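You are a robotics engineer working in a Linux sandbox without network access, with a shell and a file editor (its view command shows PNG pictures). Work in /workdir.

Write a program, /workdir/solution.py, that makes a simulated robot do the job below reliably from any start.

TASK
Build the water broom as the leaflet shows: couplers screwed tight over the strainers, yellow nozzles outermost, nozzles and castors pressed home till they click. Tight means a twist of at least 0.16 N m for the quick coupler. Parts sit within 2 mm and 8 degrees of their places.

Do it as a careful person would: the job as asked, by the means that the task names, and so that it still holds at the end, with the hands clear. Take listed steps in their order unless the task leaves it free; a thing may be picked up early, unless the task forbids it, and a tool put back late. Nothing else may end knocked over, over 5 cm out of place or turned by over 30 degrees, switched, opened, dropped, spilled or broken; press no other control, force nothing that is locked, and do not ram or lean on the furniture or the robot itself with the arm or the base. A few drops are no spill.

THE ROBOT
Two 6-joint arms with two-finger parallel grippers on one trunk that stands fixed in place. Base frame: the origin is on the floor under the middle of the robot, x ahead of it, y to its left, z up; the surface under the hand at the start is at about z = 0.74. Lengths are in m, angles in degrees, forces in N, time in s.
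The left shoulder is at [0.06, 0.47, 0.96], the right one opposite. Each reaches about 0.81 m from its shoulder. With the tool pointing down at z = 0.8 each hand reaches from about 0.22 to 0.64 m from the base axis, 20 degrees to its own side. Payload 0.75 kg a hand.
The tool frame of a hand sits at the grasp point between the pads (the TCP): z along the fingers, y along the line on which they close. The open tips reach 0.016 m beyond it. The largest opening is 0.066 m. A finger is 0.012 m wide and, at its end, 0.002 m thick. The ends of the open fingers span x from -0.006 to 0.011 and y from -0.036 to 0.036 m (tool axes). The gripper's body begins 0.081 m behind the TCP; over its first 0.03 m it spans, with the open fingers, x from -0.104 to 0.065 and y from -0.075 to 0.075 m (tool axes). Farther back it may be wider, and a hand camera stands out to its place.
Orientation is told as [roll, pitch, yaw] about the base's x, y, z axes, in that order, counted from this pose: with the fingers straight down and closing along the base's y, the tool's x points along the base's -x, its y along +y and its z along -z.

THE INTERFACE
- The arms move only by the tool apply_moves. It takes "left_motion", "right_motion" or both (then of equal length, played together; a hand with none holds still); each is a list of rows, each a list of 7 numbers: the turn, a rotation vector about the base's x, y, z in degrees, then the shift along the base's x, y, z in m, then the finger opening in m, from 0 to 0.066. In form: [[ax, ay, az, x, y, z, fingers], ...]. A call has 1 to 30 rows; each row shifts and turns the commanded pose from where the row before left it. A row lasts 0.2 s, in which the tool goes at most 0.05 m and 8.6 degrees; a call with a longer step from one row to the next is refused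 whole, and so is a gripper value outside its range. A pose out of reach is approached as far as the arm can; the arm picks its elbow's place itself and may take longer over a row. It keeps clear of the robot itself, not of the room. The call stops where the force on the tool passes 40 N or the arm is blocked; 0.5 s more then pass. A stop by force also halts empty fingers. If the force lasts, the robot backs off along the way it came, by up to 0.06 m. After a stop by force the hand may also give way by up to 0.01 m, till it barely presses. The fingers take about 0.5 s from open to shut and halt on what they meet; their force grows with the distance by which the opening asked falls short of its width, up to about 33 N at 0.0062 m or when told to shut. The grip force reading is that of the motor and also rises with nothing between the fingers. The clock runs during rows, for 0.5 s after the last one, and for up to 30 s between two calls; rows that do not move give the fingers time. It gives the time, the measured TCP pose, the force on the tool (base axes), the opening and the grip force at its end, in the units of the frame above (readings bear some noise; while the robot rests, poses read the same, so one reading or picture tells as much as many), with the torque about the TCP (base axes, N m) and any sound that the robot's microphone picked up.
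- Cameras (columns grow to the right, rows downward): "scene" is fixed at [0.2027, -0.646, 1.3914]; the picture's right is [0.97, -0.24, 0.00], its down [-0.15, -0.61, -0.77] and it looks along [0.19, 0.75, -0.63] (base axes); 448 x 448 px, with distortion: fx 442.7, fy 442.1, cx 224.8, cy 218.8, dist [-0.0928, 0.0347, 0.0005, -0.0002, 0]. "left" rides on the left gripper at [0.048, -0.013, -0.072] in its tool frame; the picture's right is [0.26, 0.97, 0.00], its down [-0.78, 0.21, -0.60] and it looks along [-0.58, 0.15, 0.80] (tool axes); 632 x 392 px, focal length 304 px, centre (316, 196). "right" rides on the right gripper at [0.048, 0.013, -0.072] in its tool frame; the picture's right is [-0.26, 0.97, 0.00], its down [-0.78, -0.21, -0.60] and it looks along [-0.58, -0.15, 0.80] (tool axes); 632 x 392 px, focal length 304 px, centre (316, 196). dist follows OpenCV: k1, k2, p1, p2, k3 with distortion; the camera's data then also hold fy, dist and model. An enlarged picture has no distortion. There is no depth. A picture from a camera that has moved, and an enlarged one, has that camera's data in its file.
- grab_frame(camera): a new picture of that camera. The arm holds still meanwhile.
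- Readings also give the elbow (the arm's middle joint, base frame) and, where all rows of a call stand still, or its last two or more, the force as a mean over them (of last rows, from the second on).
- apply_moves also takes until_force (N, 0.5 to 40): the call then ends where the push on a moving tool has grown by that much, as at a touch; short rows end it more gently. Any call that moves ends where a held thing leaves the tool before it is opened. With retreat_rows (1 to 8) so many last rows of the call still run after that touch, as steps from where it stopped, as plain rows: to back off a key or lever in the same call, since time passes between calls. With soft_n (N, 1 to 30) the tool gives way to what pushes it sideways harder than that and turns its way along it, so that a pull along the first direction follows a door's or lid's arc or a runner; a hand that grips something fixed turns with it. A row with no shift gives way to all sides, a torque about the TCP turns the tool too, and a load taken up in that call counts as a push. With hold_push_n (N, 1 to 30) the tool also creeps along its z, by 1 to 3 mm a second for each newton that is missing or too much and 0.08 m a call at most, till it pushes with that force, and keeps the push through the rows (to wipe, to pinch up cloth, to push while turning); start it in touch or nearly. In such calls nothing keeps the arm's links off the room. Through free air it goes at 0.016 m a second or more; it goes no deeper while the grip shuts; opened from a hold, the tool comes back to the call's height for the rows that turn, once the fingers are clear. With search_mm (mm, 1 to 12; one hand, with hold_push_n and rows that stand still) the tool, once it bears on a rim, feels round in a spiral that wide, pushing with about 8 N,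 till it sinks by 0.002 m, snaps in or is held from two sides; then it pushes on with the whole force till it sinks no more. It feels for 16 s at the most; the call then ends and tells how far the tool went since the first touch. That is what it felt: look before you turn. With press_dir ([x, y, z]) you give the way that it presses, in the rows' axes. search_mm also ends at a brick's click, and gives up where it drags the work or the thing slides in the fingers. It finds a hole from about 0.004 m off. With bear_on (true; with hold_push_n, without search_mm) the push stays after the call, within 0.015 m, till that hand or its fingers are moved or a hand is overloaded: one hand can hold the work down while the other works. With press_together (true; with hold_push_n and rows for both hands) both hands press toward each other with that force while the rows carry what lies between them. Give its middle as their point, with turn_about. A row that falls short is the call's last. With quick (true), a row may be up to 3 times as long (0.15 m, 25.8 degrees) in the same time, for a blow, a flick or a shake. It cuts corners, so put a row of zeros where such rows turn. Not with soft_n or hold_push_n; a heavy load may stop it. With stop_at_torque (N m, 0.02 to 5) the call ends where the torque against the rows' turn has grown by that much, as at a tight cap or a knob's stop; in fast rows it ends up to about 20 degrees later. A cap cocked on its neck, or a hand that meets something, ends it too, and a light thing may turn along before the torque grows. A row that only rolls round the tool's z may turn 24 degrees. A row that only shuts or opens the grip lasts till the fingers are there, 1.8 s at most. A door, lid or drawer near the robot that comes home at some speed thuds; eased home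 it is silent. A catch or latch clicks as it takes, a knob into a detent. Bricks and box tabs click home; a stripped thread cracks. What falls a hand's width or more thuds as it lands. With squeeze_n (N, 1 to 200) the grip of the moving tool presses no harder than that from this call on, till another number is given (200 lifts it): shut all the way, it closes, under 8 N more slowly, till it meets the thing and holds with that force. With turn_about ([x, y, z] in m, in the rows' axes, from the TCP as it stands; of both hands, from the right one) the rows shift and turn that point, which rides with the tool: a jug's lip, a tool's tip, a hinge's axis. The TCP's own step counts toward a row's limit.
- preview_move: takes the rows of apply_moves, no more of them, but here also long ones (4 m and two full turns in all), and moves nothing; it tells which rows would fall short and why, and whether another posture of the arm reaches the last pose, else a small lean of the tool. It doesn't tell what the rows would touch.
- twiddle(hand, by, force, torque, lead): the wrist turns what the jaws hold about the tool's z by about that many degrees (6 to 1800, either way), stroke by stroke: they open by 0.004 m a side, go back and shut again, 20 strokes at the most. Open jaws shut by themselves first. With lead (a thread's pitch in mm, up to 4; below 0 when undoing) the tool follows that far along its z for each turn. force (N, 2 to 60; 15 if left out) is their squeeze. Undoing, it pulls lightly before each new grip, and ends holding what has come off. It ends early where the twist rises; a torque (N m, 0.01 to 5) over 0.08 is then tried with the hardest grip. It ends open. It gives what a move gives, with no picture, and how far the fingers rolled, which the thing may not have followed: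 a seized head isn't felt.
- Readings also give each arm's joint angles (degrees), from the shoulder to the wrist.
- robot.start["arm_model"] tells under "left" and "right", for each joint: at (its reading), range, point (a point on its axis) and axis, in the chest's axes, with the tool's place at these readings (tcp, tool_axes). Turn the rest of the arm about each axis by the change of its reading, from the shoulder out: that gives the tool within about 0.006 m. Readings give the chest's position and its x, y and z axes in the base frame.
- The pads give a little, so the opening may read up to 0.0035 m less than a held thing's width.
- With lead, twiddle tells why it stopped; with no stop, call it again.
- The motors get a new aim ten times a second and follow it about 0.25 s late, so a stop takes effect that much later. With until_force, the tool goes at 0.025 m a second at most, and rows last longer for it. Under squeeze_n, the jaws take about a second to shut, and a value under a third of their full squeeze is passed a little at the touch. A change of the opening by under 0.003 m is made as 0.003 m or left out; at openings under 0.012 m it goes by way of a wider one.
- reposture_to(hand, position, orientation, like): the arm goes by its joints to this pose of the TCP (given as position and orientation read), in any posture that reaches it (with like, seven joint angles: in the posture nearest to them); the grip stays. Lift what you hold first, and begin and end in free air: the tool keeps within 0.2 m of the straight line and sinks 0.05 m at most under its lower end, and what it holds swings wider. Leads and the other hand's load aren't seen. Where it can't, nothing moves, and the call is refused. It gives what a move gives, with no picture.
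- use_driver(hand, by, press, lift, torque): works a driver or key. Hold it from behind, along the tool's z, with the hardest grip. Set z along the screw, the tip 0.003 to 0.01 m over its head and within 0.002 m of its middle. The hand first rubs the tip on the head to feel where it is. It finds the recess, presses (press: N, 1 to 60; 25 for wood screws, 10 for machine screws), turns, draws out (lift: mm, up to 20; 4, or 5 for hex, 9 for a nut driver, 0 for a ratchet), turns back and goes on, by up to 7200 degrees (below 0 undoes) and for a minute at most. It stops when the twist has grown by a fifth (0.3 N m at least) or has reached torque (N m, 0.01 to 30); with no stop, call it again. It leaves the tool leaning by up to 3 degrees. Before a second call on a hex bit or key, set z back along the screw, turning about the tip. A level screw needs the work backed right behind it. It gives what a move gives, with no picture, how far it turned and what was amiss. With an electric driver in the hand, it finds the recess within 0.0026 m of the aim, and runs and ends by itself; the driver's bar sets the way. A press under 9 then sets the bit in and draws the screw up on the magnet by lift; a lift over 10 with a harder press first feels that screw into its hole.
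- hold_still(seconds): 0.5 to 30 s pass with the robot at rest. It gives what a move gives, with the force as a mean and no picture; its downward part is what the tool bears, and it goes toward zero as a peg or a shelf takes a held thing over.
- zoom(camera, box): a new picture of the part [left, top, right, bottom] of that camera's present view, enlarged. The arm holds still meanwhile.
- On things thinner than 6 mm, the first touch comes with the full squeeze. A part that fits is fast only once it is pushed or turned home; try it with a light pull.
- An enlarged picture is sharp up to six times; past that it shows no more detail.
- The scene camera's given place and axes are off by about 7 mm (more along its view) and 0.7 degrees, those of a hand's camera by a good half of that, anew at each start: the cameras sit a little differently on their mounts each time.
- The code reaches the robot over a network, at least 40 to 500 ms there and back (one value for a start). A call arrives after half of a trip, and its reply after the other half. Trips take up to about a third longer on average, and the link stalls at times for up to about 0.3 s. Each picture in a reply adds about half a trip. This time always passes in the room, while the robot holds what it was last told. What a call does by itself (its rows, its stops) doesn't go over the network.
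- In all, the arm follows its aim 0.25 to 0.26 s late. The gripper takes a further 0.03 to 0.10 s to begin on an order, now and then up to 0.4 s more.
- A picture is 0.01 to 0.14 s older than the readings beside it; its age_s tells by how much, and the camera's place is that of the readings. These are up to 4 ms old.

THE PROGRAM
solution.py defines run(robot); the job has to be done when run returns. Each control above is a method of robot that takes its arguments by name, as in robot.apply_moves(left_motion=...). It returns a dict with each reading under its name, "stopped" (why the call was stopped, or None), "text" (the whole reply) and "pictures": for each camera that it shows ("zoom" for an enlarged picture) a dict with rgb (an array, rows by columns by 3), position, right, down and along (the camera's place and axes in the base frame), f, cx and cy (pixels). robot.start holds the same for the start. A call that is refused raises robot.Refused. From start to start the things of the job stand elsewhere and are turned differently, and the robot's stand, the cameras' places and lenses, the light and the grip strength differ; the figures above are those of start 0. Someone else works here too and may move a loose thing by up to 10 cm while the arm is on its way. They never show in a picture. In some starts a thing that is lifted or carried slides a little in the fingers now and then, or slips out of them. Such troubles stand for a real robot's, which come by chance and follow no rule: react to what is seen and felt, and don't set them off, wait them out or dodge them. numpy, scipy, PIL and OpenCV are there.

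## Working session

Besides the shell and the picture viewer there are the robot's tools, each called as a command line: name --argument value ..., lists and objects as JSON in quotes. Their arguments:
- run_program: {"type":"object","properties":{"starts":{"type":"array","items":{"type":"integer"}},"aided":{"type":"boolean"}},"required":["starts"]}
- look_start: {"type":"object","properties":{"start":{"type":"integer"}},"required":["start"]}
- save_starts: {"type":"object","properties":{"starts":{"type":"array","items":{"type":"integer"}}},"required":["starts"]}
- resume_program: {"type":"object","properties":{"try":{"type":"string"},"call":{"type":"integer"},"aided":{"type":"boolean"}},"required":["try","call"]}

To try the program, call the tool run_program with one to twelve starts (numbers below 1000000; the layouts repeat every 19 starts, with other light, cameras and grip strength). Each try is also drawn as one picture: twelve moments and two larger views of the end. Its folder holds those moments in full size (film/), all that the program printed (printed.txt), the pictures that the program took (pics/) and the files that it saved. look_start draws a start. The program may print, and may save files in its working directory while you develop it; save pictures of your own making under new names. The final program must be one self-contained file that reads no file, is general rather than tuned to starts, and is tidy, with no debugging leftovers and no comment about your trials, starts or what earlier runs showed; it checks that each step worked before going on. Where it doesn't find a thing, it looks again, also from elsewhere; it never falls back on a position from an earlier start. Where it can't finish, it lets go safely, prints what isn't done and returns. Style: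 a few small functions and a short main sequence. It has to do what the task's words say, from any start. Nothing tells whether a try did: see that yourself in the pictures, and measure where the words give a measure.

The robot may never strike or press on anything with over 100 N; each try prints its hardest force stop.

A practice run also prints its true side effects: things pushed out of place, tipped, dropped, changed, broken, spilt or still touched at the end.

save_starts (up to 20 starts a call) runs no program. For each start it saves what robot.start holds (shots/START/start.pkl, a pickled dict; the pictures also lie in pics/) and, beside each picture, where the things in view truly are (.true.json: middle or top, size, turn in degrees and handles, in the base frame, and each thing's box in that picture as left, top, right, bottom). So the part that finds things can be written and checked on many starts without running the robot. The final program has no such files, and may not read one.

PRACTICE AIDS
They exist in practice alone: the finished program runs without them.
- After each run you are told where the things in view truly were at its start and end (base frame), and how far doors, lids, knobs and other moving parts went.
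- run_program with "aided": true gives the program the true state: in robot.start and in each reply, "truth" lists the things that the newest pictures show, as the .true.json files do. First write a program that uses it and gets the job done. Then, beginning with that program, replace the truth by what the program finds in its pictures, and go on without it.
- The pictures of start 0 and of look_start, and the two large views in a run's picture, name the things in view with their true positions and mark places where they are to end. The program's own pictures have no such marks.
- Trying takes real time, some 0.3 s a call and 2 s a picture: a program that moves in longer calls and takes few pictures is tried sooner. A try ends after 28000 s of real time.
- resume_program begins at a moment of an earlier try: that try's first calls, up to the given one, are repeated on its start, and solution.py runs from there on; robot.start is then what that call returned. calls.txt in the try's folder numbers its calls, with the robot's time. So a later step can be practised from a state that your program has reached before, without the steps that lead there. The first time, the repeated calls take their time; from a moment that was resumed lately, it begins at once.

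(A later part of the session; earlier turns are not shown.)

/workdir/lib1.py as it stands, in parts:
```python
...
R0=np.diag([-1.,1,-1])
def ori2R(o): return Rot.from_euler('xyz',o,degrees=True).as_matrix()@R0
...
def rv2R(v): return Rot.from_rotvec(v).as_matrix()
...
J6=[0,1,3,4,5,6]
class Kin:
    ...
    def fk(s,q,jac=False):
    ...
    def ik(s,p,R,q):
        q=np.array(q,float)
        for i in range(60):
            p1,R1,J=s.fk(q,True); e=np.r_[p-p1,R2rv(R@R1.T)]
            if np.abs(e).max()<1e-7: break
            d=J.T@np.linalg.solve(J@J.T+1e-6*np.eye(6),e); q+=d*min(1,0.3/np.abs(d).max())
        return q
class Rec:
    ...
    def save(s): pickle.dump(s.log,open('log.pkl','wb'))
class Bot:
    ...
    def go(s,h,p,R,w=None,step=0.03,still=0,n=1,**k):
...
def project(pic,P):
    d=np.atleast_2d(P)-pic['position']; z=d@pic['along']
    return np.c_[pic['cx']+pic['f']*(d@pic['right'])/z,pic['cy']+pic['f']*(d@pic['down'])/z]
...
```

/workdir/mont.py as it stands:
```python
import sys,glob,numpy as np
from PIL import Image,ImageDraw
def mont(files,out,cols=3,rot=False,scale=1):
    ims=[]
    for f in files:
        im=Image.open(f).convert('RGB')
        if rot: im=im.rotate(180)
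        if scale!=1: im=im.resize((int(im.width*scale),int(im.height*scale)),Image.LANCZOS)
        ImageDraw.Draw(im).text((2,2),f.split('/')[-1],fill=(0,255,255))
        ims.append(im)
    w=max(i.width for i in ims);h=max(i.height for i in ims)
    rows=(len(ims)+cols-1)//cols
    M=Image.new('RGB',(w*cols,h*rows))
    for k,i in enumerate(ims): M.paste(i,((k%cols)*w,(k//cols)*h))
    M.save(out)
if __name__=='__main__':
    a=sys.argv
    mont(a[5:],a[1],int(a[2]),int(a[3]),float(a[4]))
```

View /workdir/v/a.png

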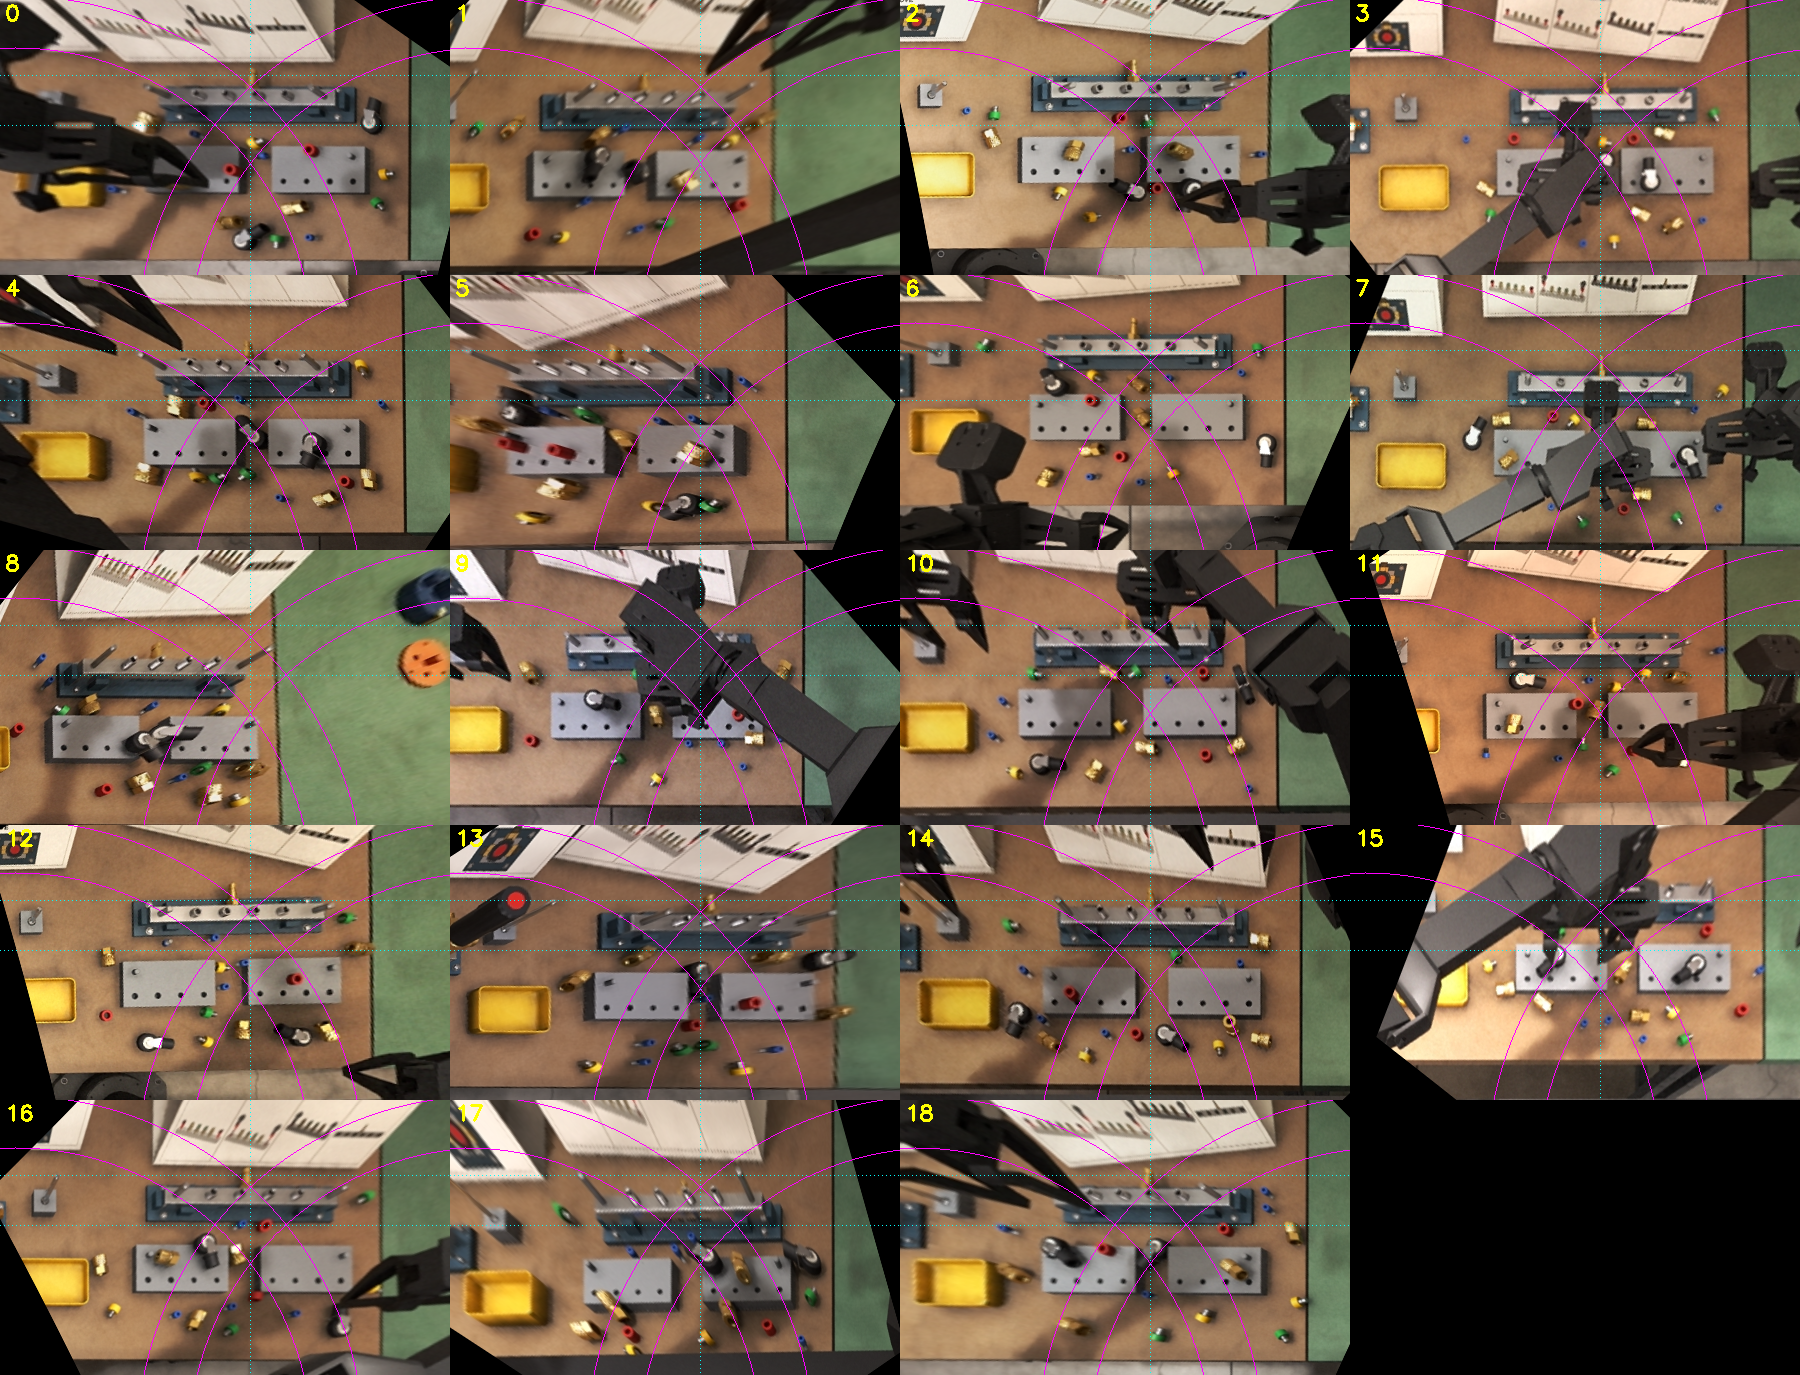

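```bash
cd /workdir
cat > an1.py <<'E'
from lib1 import *
np.set_printoptions(linewidth=200,suppress=True,precision=2)
L=pickle.load(open('runs/006_start4/log.pkl','rb'))
st=L[0][2]; h='right'; K=Kin(st,h)
p,R=np.array(st[h+'_position']),ori2R(st[h+'_orientation'])
D=[]
for n,k,r in L[1:208]:
    if h+'_motion' not in k: continue
    for row in k[h+'_motion']:
        p=p+row[3:6]; R=rv2R(np.radians(row[:3]))@R
    qr=np.radians(r[h+'_joint angles'])[J6]
    pm,Rm=np.array(r[h+'_position']),ori2R(r[h+'_orientation'])
    q=K.ik(pm,Rm,qr); qc=K.ik(p,R,qr); J=K.fk(q,True)[2]
    tau=J.T@np.r_[r[h+'_force'],r[h+'_torque']]
    D.append((np.degrees(qc),np.degrees(q),tau,np.degrees(q-qr)))
D=np.array(D[103:]); print(D[0],D[:,3].std(0))
for j in range(6):
    S=D[1+17*j:18+17*j]
    print(j,'cmd',S[:,0,j]-D[0,0,j]); print('  err',S[:,0,j]-S[:,1,j]); print('  tau',S[:,2,j])
E
python3 an1.py
```

```text
[[ 41.04   1.58 127.85 -13.16  32.53  30.98]
 [ 40.04  -3.58 131.41 -11.14  34.21  28.36]
 [ -0.11   0.13  -0.82  -0.01  -0.49   0.07]
 [ -0.06   0.02   0.01  -0.04  -0.09  -0.04]] [0.04 0.04 0.04 0.07 0.05 0.09]
0 cmd [ 0.5  1.   1.5  2.   2.2  2.4  2.6  2.1  1.6  1.1  0.6  0.1 -0.1 -0.3 -0.5 -1.  -0. ]
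  err [1.38 1.22 1.21 0.96 1.17 1.13 0.94 0.65 0.42 0.31 0.68 0.39 0.68 0.73 0.77 0.79 1.31]
  tau [-0.34 -0.11 -0.13 -0.14  0.07 -0.11 -0.15  0.26  0.33 -0.05  0.03  0.37  0.34  0.   -0.05  0.19 -0.06]
1 cmd [ 0.5  1.   1.5  2.   2.2  2.4  2.6  2.1  1.6  1.1  0.6  0.1 -0.1 -0.3 -0.5 -1.  -0. ]
  err [5.79 6.18 6.01 5.77 5.9  6.01 5.9  5.35 5.07 5.27 5.12 5.04 4.95 5.12 5.18 4.99 5.97]
  tau [-0.14 -0.02 -0.08  0.27 -0.11 -0.51 -0.33  0.18 -0.05  0.44  0.56  0.28  0.6   0.49  0.3   0.59 -0.45]
2 cmd [ 0.5  1.   1.5  2.   2.2  2.4  2.6  2.1  1.6  1.1  0.6  0.1 -0.1 -0.3 -0.5 -1.   0. ]
  err [-3.37 -3.5  -3.56 -3.31 -3.5  -3.37 -3.45 -3.93 -3.93 -4.26 -3.96 -4.1  -4.17 -3.98 -4.19 -4.18 -3.37]
  tau [-0.57 -0.83 -0.31 -0.78 -0.5  -0.31 -0.72 -0.03 -0.09  1.06  1.01  0.46  0.81  0.74  1.04  0.85 -0.73]
3 cmd [ 1.   2.   3.   4.   4.4  4.8  5.2  4.2  3.2  2.2  1.2  0.2 -0.2 -0.6 -1.  -2.   0. ]
  err [-1.82 -1.78 -1.49 -1.51 -1.47 -1.44 -1.5  -1.46 -1.58 -1.51 -1.54 -1.68 -2.23 -1.46 -1.9  -2.17 -1.94]
  tau [ 0.04  0.02 -0.06 -0.01  0.01  0.05  0.08 -0.03 -0.01 -0.09  0.09  0.15 -0.   -0.17  0.07  0.09  0.03]
4 cmd [ 1.   2.   3.   4.   4.4  4.8  5.2  4.2  3.2  2.2  1.2  0.2 -0.2 -0.6 -1.  -2.   0. ]
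  err [-1.69 -1.77 -1.61 -1.59 -1.53 -1.64 -1.45 -2.02 -2.03 -2.19 -1.9  -1.77 -1.78 -1.77 -1.78 -1.63 -1.7 ]
  tau [ 0.01 -0.16 -0.17 -0.21  0.06 -0.03 -0.28  0.28  0.15  0.1   0.12  0.01 -0.07  0.18 -0.1  -0.04  0.01]
5 cmd [ 1.   2.   3.   4.   4.4  4.8  5.2  4.2  3.2  2.2  1.2  0.2 -0.2 -0.6 -1.  -2.  -0. ]
  err [2.88 2.93 3.   3.38 3.14 3.18 3.08 2.42 2.43 2.16 2.27 2.27 1.87 2.25 1.97 2.66 3.22]
  tau [-0.04 -0.03 -0.04 -0.03 -0.07 -0.07 -0.02  0.07  0.04  0.07  0.01  0.08  0.05  0.03  0.06  0.   -0.06]
```

```bash
cd /workdir; cat > an2.py <<'E'
from lib1 import *
import json
from scipy.optimize import least_squares
np.set_printoptions(linewidth=200,suppress=True,precision=1)
for s in range(19):
  st=pickle.load(open(f'shots/{s}/start.pkl','rb'))
  for h in ['left','right']:
    pic=st['pictures'][h]; T=json.load(open(f'shots/{s}/pics/000_{h}.true.json'))['things']
    T=[t for t in T if 'dish' not in t['name'] and 'castor' not in t['name'] and t['box'][1]>1 and t['box'][0]>1 and t['box'][2]<630 and t['box'][3]<(150 if 0 else 200)]
    if len(T)<5: continue
    P=np.array([t['centre'] for t in T]); U=np.array([[(t['box'][0]+t['box'][2])/2,(t['box'][1]+t['box'][3])/2] for t in T])
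    p=np.array(st[h+'_position']);R=ori2R(st[h+'_orientation'])
    def res(x):
        Q=rv2R(np.radians(x[:3])); q=dict(pic,position=p+Q@(pic['position']-p)+x[3:]*1e-3,**{k:Q@pic[k] for k in ('right','down','along')})
        return np.r_[(project(q,P)-U).ravel(),x[3:]/8]
    o=least_squares(res,np.zeros(6),loss='soft_l1')
    print(s,h[0],len(T),'rot base',o.x[:3],'mm',o.x[3:],'res',np.round(np.median(abs(o.fun)),1),'q',np.array(st[h+'_joint angles'])[J6])
E
python3 an2.py
```

```text
Traceback (most recent call last):
  File "/workdir/an2.py", line 9, in <module>
    T=[t for t in T if 'dish' not in t['name'] and 'castor' not in t['name'] and t['box'][1]>1 and t['box'][0]>1 and t['box'][2]<630 and t['box'][3]<(150 if 0 else 200)]
                                                                                 ~^^^^^^^
KeyError: 'box'
```

```bash
cd /workdir; sed -i "s/if 'dish' not in/if 'box' in t and 'dish' not in/" an2.py; python3 an2.py
```

```text
0 l 7 rot base [-2.8  0.5  2.3] mm [-7.2 -0.8 -2.3] res 0.3 q [41.6 12.  83.2  0.1 86.1 41.4]
0 r 6 rot base [ 0.   0.2 -1.8] mm [-9.8  4.1  2.9] res 0.6 q [51.6 15.  82.7  0.  83.5 51.3]
2 r 8 rot base [5.5 1.6 1.3] mm [-15.1   1.6   7.2] res 0.4 q [ 60.3  15.9  64.7   0.1 100.6  59.9]
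3 l 5 rot base [ 1.4 -2.9 -2.9] mm [ 6.2  3.2 -0.6] res 0.6 q [51.5 15.4 83.4  0.  82.6 51.3]
3 r 6 rot base [ 1.6  2.2 -0.1] mm [-4.4 -4.   1.4] res 0.3 q [49.7  3.8 81.7  0.  95.7 49.4]
4 l 8 rot base [ 0.4  1.6 -3.1] mm [1.6 4.2 2.7] res 0.4 q [52.6 20.4 65.9  0.  95.  52.3]
5 l 7 rot base [-1.2 -1.4 -0.6] mm [ 0.9 -2.5 -1.7] res 0.4 q [40.6  7.8 83.8  0.  89.6 40.4]
6 l 9 rot base [ 3.8 -4.5 -0.6] mm [ 4.8 -2.4 -7.1] res 0.3 q [59.6  8.2 76.   0.1 97.1 59.4]
6 r 7 rot base [-2.3 -5.6 -3.9] mm [ 0.7  5.1 -3.3] res 0.6 q [59.9 10.3 76.2  0.1 94.8 59.6]
7 l 6 rot base [-0.2 -1.4  1.1] mm [ 1.7 -3.4 -2.1] res 0.4 q [61.6 24.  60.5  0.  96.8 61.4]
7 r 6 rot base [-0.5 -0.9  2.6] mm [10.3 -4.2 -5.1] res 0.6 q [50.3  7.9 73.9  0.  99.5 50. ]
8 l 6 rot base [-2.6  1.4  0.8] mm [ 2.9  3.4 -2.7] res 0.4 q [14.8  5.8 84.5  0.1 90.9 14.7]
9 l 5 rot base [ 0.1 -0.3 -1. ] mm [ 1.4 -9.6 -6.2] res 0.3 q [41.   9.2 83.   0.  89.  40.7]
9 r 7 rot base [-0.7 -0.3  7.3] mm [5.1 2.9 0.2] res 0.4 q [51.8 16.3 80.3  0.1 84.6 51.7]
10 l 6 rot base [ 1.2  4.  -3.4] mm [2.6 4.1 1.4] res 0.5 q [42.3 14.6 82.4  0.  84.2 42.1]
11 l 7 rot base [-0.1 -0.   0.5] mm [10.2  0.4 -3.3] res 0.5 q [53.8 26.  64.2  0.1 91.2 53.5]
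11 r 8 rot base [ 2.  -0.1 -4.9] mm [0.1 2.4 0.3] res 0.2 q [50.2  7.4 75.5  0.  98.4 49.9]
12 l 10 rot base [ 1.8 -1.   4.3] mm [ 6.   1.6 -1.5] res 0.5 q [60.4 16.4 68.4  0.1 96.5 60.2]
13 l 7 rot base [-0.3  2.6 -0.1] mm [-3.   0.7  6.6] res 0.8 q [59.9 10.3 74.9 -0.1 95.9 59.6]
13 r 6 rot base [ 1.5 -0.2  4. ] mm [ 0.2  2.3 -2.4] res 0.3 q [50.1  6.7 81.3  0.  93.2 49.8]
15 l 6 rot base [ 0.3 -2.7  1.6] mm [-4.5  1.  -2.2] res 0.3 q [53.5 24.3 68.8  0.  88.2 53.3]
15 r 5 rot base [ 0.2  1.9 -0.1] mm [1.7 0.7 0.8] res 0.4 q [39.2  2.  92.6  0.  86.5 39.1]
16 l 11 rot base [-0.5 -0.7  2.4] mm [-8.6 -4.5 -0.5] res 0.5 q [60.1 13.7 70.9  0.  96.7 59.8]
16 r 5 rot base [-1.4 -0.6  5.2] mm [ 0.  -3.8 -0.9] res 0.3 q [40.   5.1 83.4  0.1 92.7 39.7]
17 l 12 rot base [0.8 4.4 0.9] mm [12.6 13.4 -1.9] res 0.5 q [ 61.   21.7  56.3   0.1 103.3  60.8]
18 r 6 rot base [-0.3  2.8 -1.9] mm [ 7.9 -6.2 -0.8] res 0.6 q [36.7  7.5 82.8  0.  91.  36.5]
```

```bash
cd /workdir; cat >> lib1.py <<'E'
def tool(phi,theta,roll=0):
    return Rot.from_euler('ZY',[phi,-theta],degrees=True).as_matrix()@R0@Rot.from_euler('z',roll,degrees=True).as_matrix()
SH={'left':np.array([0.06,0.47,0.96]),'right':np.array([0.06,-0.47,0.96])}
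def reach(h,p,R): return np.linalg.norm(np.array(p)-0.1997*R[:,2]-SH[h])
E
cat lib1.py > solution.py; cat >> solution.py <<'E'
def run(robot):
    robot=Rec(robot); b=Bot(robot)
    try:
        for h,sg in [('right',-1),('left',1)]:
            o={'right':'left','left':'right'}[h]
            b.go(o,[0.28,-sg*0.42,1.0],tool(0,0))
            b.go(h,[0.33,sg*0.15,1.0],tool(0,0))
            b.go(h,[0.45,sg*0.15,0.95],tool(0,20))
            for w in [0.066,0.04,0.02,0.0]:
                b.go(h,*b.cmd[h],w=w,still=4)
                robot.grab_frame(camera=h)
                robot.zoom(camera=h,box=[166,60,466,246])
            b.w[h]=0.066
            for p,phi,th in [([0.47,0.05,0.86],0,20),([0.50,0.05,0.85],45,35),([0.52,0.0,0.84],45,45),([0.52,0.1,0.84],10,40),([0.50,0.1,0.85],80,35),([0.45,0.15,0.88],0,-15),([0.42,0.12,0.9],60,0),([0.40,0.2,0.92],100,-20)]:
                p=np.array(p)*[1,sg,1]; R=tool(-sg*phi,th)
                if reach(h,p,R)>0.585: print('skip',p,reach(h,p,R)); continue
                b.go(h,p,R)
                robot.grab_frame(camera=h)
            b.go(h,[0.33,sg*0.2,1.0],tool(0,0))
    finally: robot.save()
E
```

```text
(no output)
```

run_program --starts '[3,7,14]'

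```text
start 3: the program ran to its end; ended at 79 s after 64 calls; force stops 0; side effects: none; picture: runs/007_start3/film.png
truly, at the start (base frame, m): jet strainer middle [0.314, -0.2, 0.75], turned -70.0 degrees; jet strainer middle [0.492, 0.089, 0.75], turned -176.0 degrees; jet strainer middle [0.482, 0.274, 0.75], turned 74.0 degrees; jet strainer middle [0.27, 0.041, 0.75], turned 10.0 degrees; height spacer middle [0.484, 0.177, 0.747], turned -72.0 degrees; height spacer middle [0.481, -0.064, 0.747], turned 85.0 degrees; quick coupler middle [0.383, 0.234, 0.753], turned 150.0 degrees; quick coupler middle [0.304, -0.141, 0.753], turned 119.0 degrees; quick coupler middle [0.492, -0.125, 0.753], turned -24.0 degrees; quick coupler middle [0.331, -0.076, 0.753], turned 56.0 degrees; yellow nozzle middle [0.272, -0.023, 0.75], turned -178.0 degrees; green nozzle middle [0.327, 0.228, 0.75], turned 163.0 degrees; green nozzle middle [0.526, -0.229, 0.75], turned -152.0 degrees; yellow nozzle middle [0.474, -0.007, 0.75], turned -101.0 degrees; swivel castor middle [0.422, -0.004, 0.752], turned 82.0 degrees; swivel castor middle [0.403, -0.092, 0.769], turned -90.0 degrees
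truly, at the end (base frame, m): jet strainer middle [0.314, -0.2, 0.75], turned -70.0 degrees; jet strainer middle [0.492, 0.089, 0.75], turned -176.0 degrees; jet strainer middle [0.482, 0.274, 0.75], turned 74.0 degrees; jet strainer middle [0.27, 0.041, 0.75], turned 10.0 degrees; height spacer middle [0.484, 0.177, 0.747], turned -72.0 degrees; height spacer middle [0.481, -0.064, 0.747], turned 85.0 degrees; quick coupler middle [0.383, 0.234, 0.753], turned 150.0 degrees; quick coupler middle [0.304, -0.141, 0.753], turned 119.0 degrees; quick coupler middle [0.492, -0.125, 0.753], turned -24.0 degrees; quick coupler middle [0.331, -0.076, 0.753], turned 56.0 degrees; yellow nozzle middle [0.272, -0.023, 0.75], turned -178.0 degrees; green nozzle middle [0.327, 0.228, 0.75], turned 163.0 degrees; green nozzle middle [0.526, -0.229, 0.75], turned -152.0 degrees; yellow nozzle middle [0.474, -0.007, 0.75], turned -101.0 degrees; swivel castor middle [0.422, -0.004, 0.752], turned 82.0 degrees; swivel castor middle [0.403, -0.092, 0.769], turned -90.0 degrees

start 7: the program ran to its end; ended at 75 s after 64 calls; force stops 0; side effects: none; picture: runs/007_start7/film.png
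truly, at the start (base frame, m): jet strainer middle [0.304, 0.095, 0.75], turned -178.0 degrees; jet strainer middle [0.338, 0.099, 0.75], turned 37.0 degrees; jet strainer middle [0.306, -0.247, 0.75], turned -165.0 degrees; jet strainer middle [0.507, -0.197, 0.75], turned 63.0 degrees; height spacer middle [0.492, 0.092, 0.747], turned -13.0 degrees; height spacer middle [0.303, -0.054, 0.747], turned -166.0 degrees; quick coupler middle [0.483, 0.199, 0.753], turned -83.0 degrees; quick coupler middle [0.479, -0.098, 0.753], turned 180.0 degrees; quick coupler middle [0.396, 0.182, 0.769], turned -50.0 degrees; quick coupler middle [0.333, -0.089, 0.753], turned 180.0 degrees; yellow nozzle middle [0.48, 0.053, 0.75], turned 132.0 degrees; green nozzle middle [0.278, 0.032, 0.75], turned 38.0 degrees; green nozzle middle [0.283, -0.165, 0.75], turned -144.0 degrees; yellow nozzle middle [0.542, -0.251, 0.75], turned 141.0 degrees; swivel castor middle [0.453, 0.25, 0.752], turned -121.0 degrees; swivel castor middle [0.395, -0.182, 0.769], turned 112.0 degrees
truly, at the end (base frame, m): jet strainer middle [0.304, 0.095, 0.75], turned -178.0 degrees; jet strainer middle [0.338, 0.099, 0.75], turned 37.0 degrees; jet strainer middle [0.306, -0.247, 0.75], turned -165.0 degrees; jet strainer middle [0.507, -0.197, 0.75], turned 63.0 degrees; height spacer middle [0.492, 0.092, 0.747], turned -13.0 degrees; height spacer middle [0.303, -0.054, 0.747], turned -166.0 degrees; quick coupler middle [0.483, 0.199, 0.753], turned -83.0 degrees; quick coupler middle [0.479, -0.098, 0.753], turned 180.0 degrees; quick coupler middle [0.396, 0.182, 0.769], turned -50.0 degrees; quick coupler middle [0.333, -0.089, 0.753], turned 180.0 degrees; yellow nozzle middle [0.48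, 0.053, 0.75], turned 132.0 degrees; green nozzle middle [0.278, 0.032, 0.75], turned 38.0 degrees; green nozzle middle [0.283, -0.165, 0.75], turned -144.0 degrees; yellow nozzle middle [0.542, -0.251, 0.75], turned 141.0 degrees; swivel castor middle [0.453, 0.25, 0.752], turned -121.0 degrees; swivel castor middle [0.395, -0.182, 0.769], turned 112.0 degrees

start 14: the program ran to its end; ended at 70 s after 64 calls; force stops 0; side effects: none; picture: runs/007_start14/film.png
truly, at the start (base frame, m): jet strainer middle [0.455, 0.251, 0.75], turned 132.0 degrees; jet strainer middle [0.331, 0.089, 0.75], turned 81.0 degrees; jet strainer middle [0.471, -0.181, 0.75], turned 155.0 degrees; jet strainer middle [0.358, 0.216, 0.75], turned -162.0 degrees; height spacer middle [0.333, 0.03, 0.747], turned -117.0 degrees; height spacer middle [0.403, 0.15, 0.764], turned 35.0 degrees; quick coupler middle [0.322, -0.224, 0.753], turned 73.0 degrees; quick coupler middle [0.313, 0.202, 0.753], turned 59.0 degrees; quick coupler middle [0.344, -0.165, 0.758], turned -175.0 degrees; quick coupler middle [0.519, -0.223, 0.753], turned 78.0 degrees; yellow nozzle middle [0.303, -0.138, 0.75], turned -173.0 degrees; green nozzle middle [0.546, 0.276, 0.75], turned -89.0 degrees; green nozzle middle [0.492, -0.048, 0.75], turned 43.0 degrees; yellow nozzle middle [0.291, 0.131, 0.75], turned -17.0 degrees; swivel castor middle [0.359, 0.267, 0.752], turned 67.0 degrees; swivel castor middle [0.322, -0.042, 0.752], turned 145.0 degrees
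truly, at the end (base frame, m): jet strainer middle [0.455, 0.251, 0.75], turned 132.0 degrees; jet strainer middle [0.331, 0.089, 0.75], turned 81.0 degrees; jet strainer middle [0.471, -0.181, 0.75], turned 155.0 degrees; jet strainer middle [0.358, 0.216, 0.75], turned -162.0 degrees; height spacer middle [0.333, 0.03, 0.747], turned -117.0 degrees; height spacer middle [0.403, 0.15, 0.764], turned 35.0 degrees; quick coupler middle [0.322, -0.224, 0.753], turned 73.0 degrees; quick coupler middle [0.313, 0.202, 0.753], turned 59.0 degrees; quick coupler middle [0.344, -0.165, 0.758], turned -175.0 degrees; quick coupler middle [0.519, -0.223, 0.753], turned 78.0 degrees; yellow nozzle middle [0.303, -0.138, 0.75], turned -173.0 degrees; green nozzle middle [0.546, 0.276, 0.75], turned -89.0 degrees; green nozzle middle [0.492, -0.048, 0.75], turned 43.0 degrees; yellow nozzle middle [0.291, 0.131, 0.75], turned -17.0 degrees; swivel castor middle [0.359, 0.267, 0.752], turned 67.0 degrees; swivel castor middle [0.322, -0.042, 0.752], turned 145.0 degrees
```

```bash
cd /workdir; ls runs; ls -la --time-style=full-iso runs/*start{3,7,14}/log.pkl
```

```text
002_start1
003_start0
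004_start4
005_start5
006_start4
007_start14
007_start3
007_start7
-rw-r--r-- 1 agent agent 25965172 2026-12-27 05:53:19.559140950 +0000 runs/007_start14/log.pkl
-rw-r--r-- 1 agent agent 25965166 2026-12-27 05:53:25.703141209 +0000 runs/007_start3/log.pkl
-rw-r--r-- 1 agent agent 25965170 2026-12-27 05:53:26.407141238 +0000 runs/007_start7/log.pkl
```

```bash
cd /workdir; df -h . | tail -1; cat runs/007_start3/printed.txt; ls runs/007_start3/pics/*.png | xargs -n1 basename | tr '\n' ' '; f=$(ls runs/007_start3/pics/*zoom.png | head -4); python3 mont.py v/a.png 2 0 1.3 $f
```

```text
/dev/vda        252G  1.6G   80G   2% /
000_left.png 000_right.png 000_scene.png 006_right.png 007_zoom.png 009_right.png 010_zoom.png 013_right.png 014_zoom.png 016_right.png 017_zoom.png 020_right.png 022_right.png 024_right.png 027_right.png 029_right.png 032_right.png 034_right.png 036_right.png 045_left.png 046_zoom.png 048_left.png 049_zoom.png 052_left.png 053_zoom.png 055_left.png 056_zoom.png 059_left.png 061_left.png 063_left.png 066_left.png 068_left.png 071_left.png 073_left.png 075_left.png 
```

View /workdir/v/a.png

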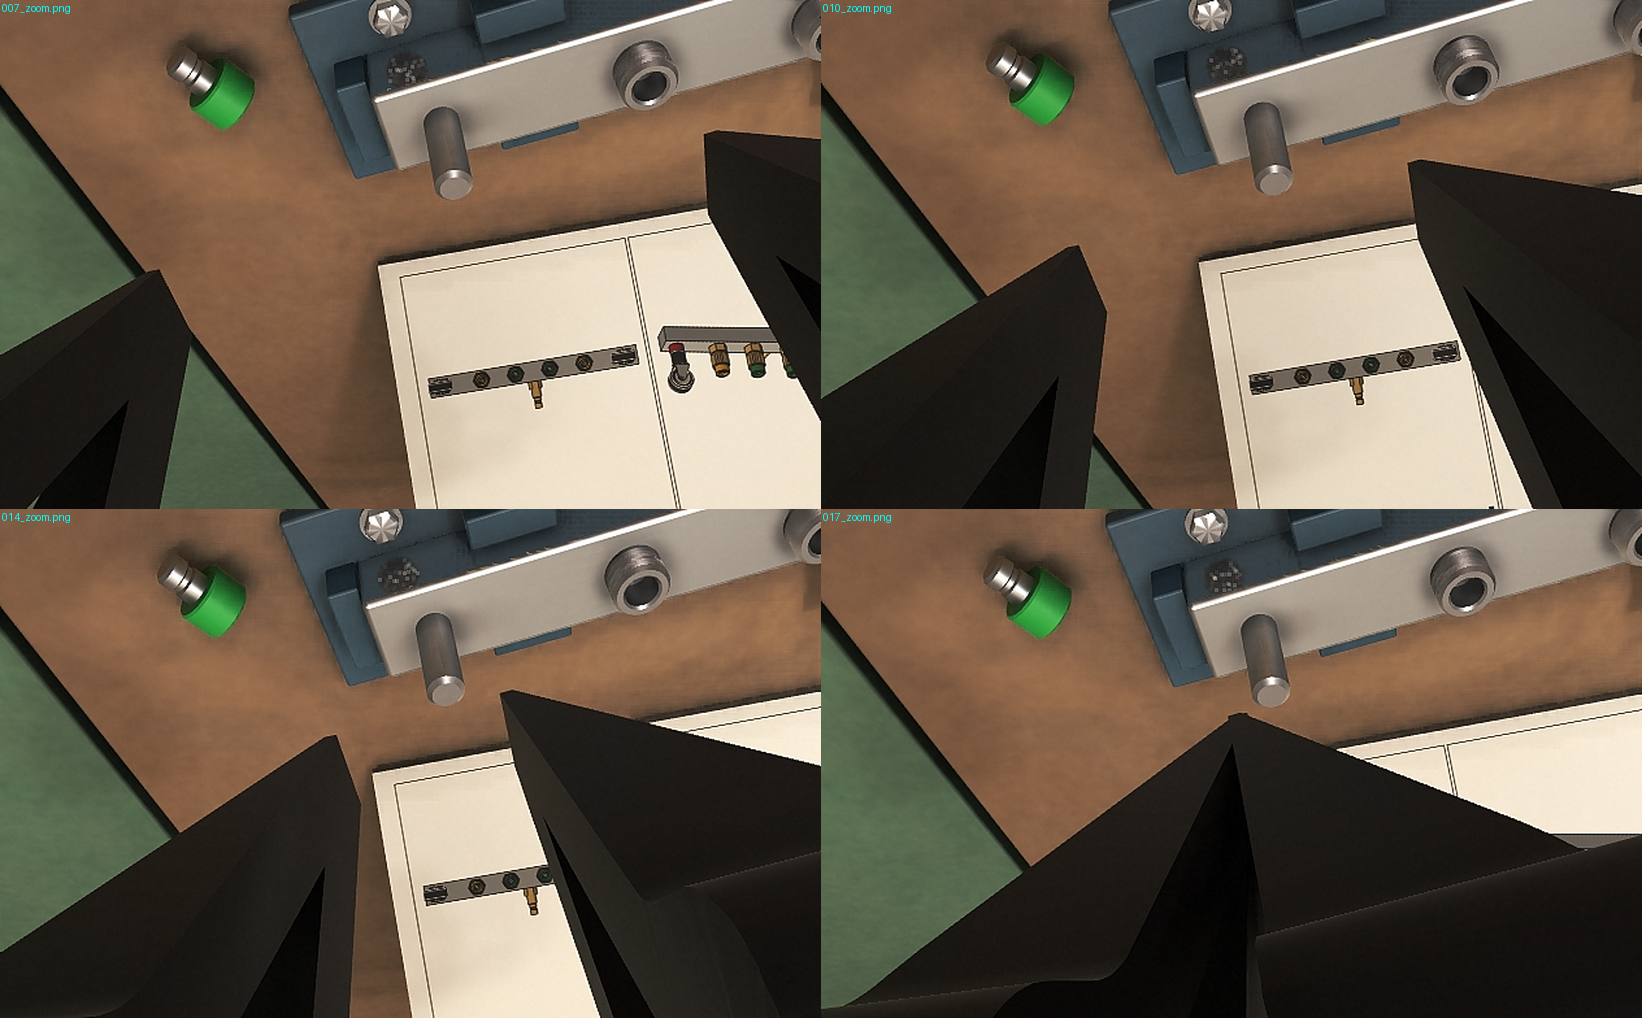

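```bash
cd /workdir; cd runs/007_start14/pics; f=$(ls 0[2-3]*_right.png | head -8); cd ../../..; python3 mont.py v/a.png 3 0 1 $(for x in $f; do echo runs/007_start14/pics/$x; done) runs/007_start14/pics/075_left.png
```

```text
Traceback (most recent call last):
  File "/workdir/mont.py", line 18, in <module>
    mont(a[5:],a[1],int(a[2]),int(a[3]),float(a[4]))
    ~~~~^^^^^^^^^^^^^^^^^^^^^^^^^^^^^^^^^^^^^^^^^^^^
  File "/workdir/mont.py", line 6, in mont
    im=Image.open(f).convert('RGB')
       ~~~~~~~~~~^^^
FileNotFoundError: [Errno 2] No such file or directory: 'runs/007_start14/pics/075_left.png'
```

View /workdir/v/a.png

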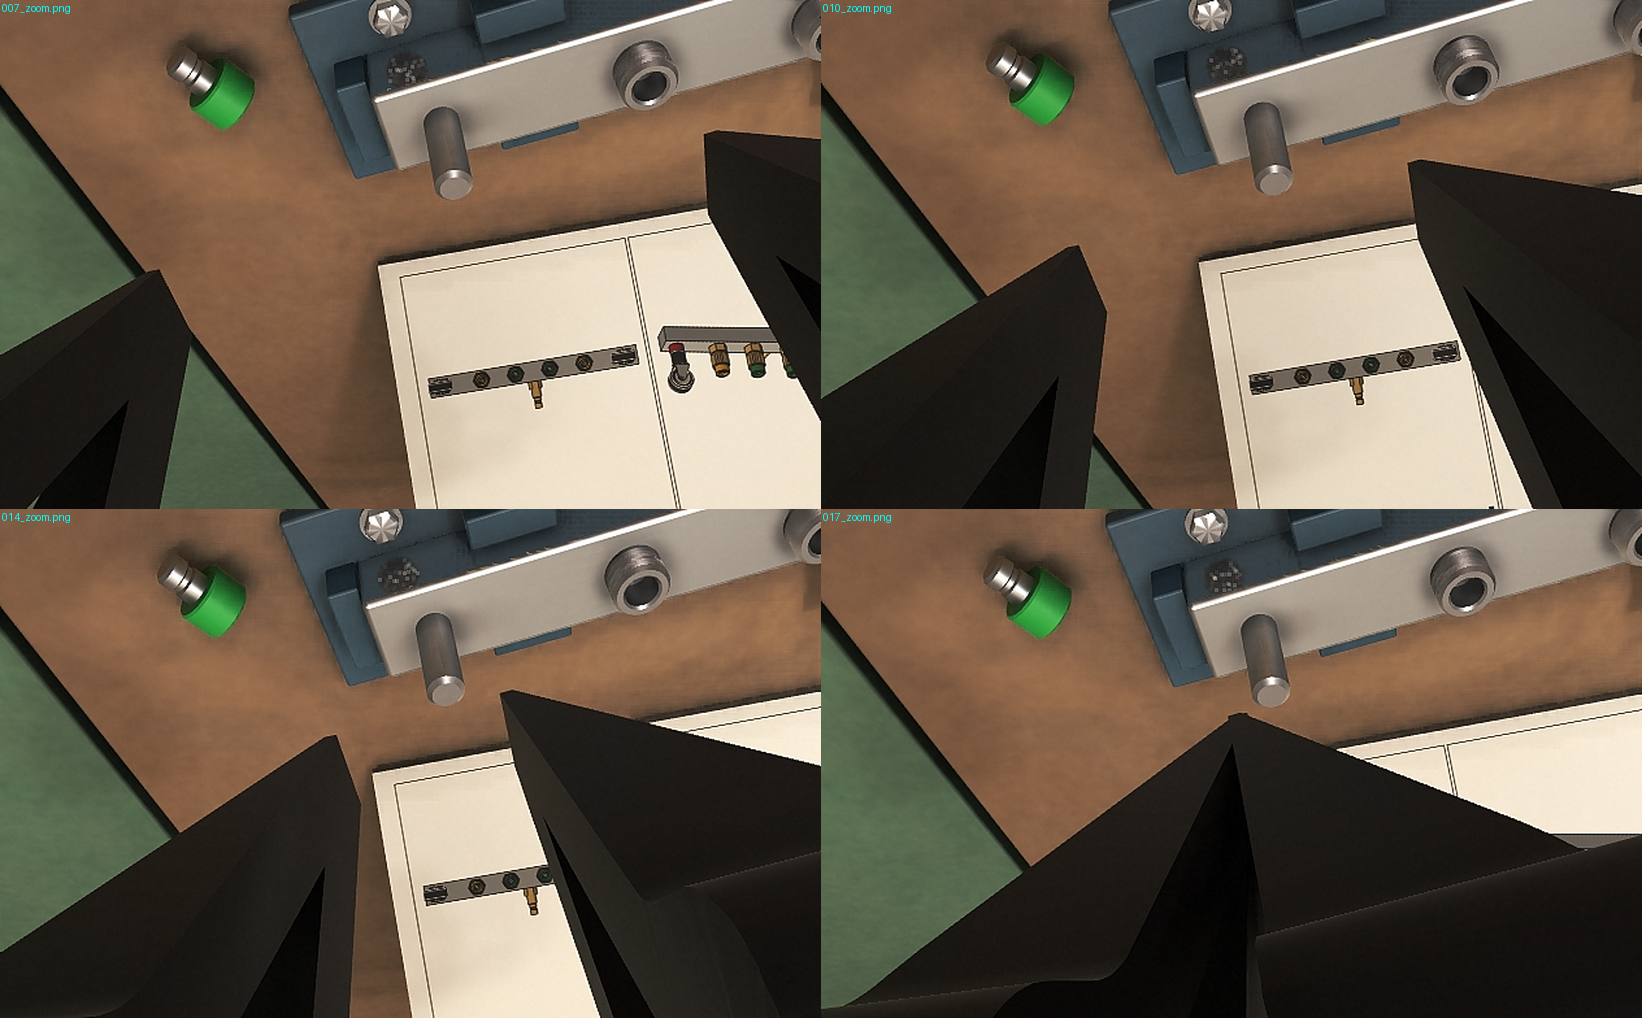

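```bash
cd /workdir; cat >> mont.py <<'E'
def tile(ims,out='v/a.png',cols=3,scale=1):
    w=max(i.shape[1] for i in ims);h=max(i.shape[0] for i in ims)
    M=np.zeros((h*((len(ims)+cols-1)//cols),w*cols,3),np.uint8)
    for k,i in enumerate(ims): M[(k//cols)*h:(k//cols)*h+i.shape[0],(k%cols)*w:(k%cols)*w+i.shape[1]]=i
    M=Image.fromarray(M)
    if scale!=1: M=M.resize((int(M.width*scale),int(M.height*scale)),Image.LANCZOS)
    M.save(out)
def shots(run):
    import pickle
    L=pickle.load(open(f'runs/{run}/log.pkl','rb')); last=L[0][2]; out=[]
    for e in L[1:]:
        n,k,r=e[:3]
        if 'left_position' in r: last=r
        for c,p in r['pictures'].items(): out.append(dict(p,cam=k.get('camera'),zoom=c=='zoom',read=last))
    return L[0][2],out
E
python3 -c "
from mont import *
st,S=shots('007_start14'); print(len(S))
tile([p['rgb'] for p in S[8:16]+S[-1:]],'v/a.png',3)"
```

```text
32
```

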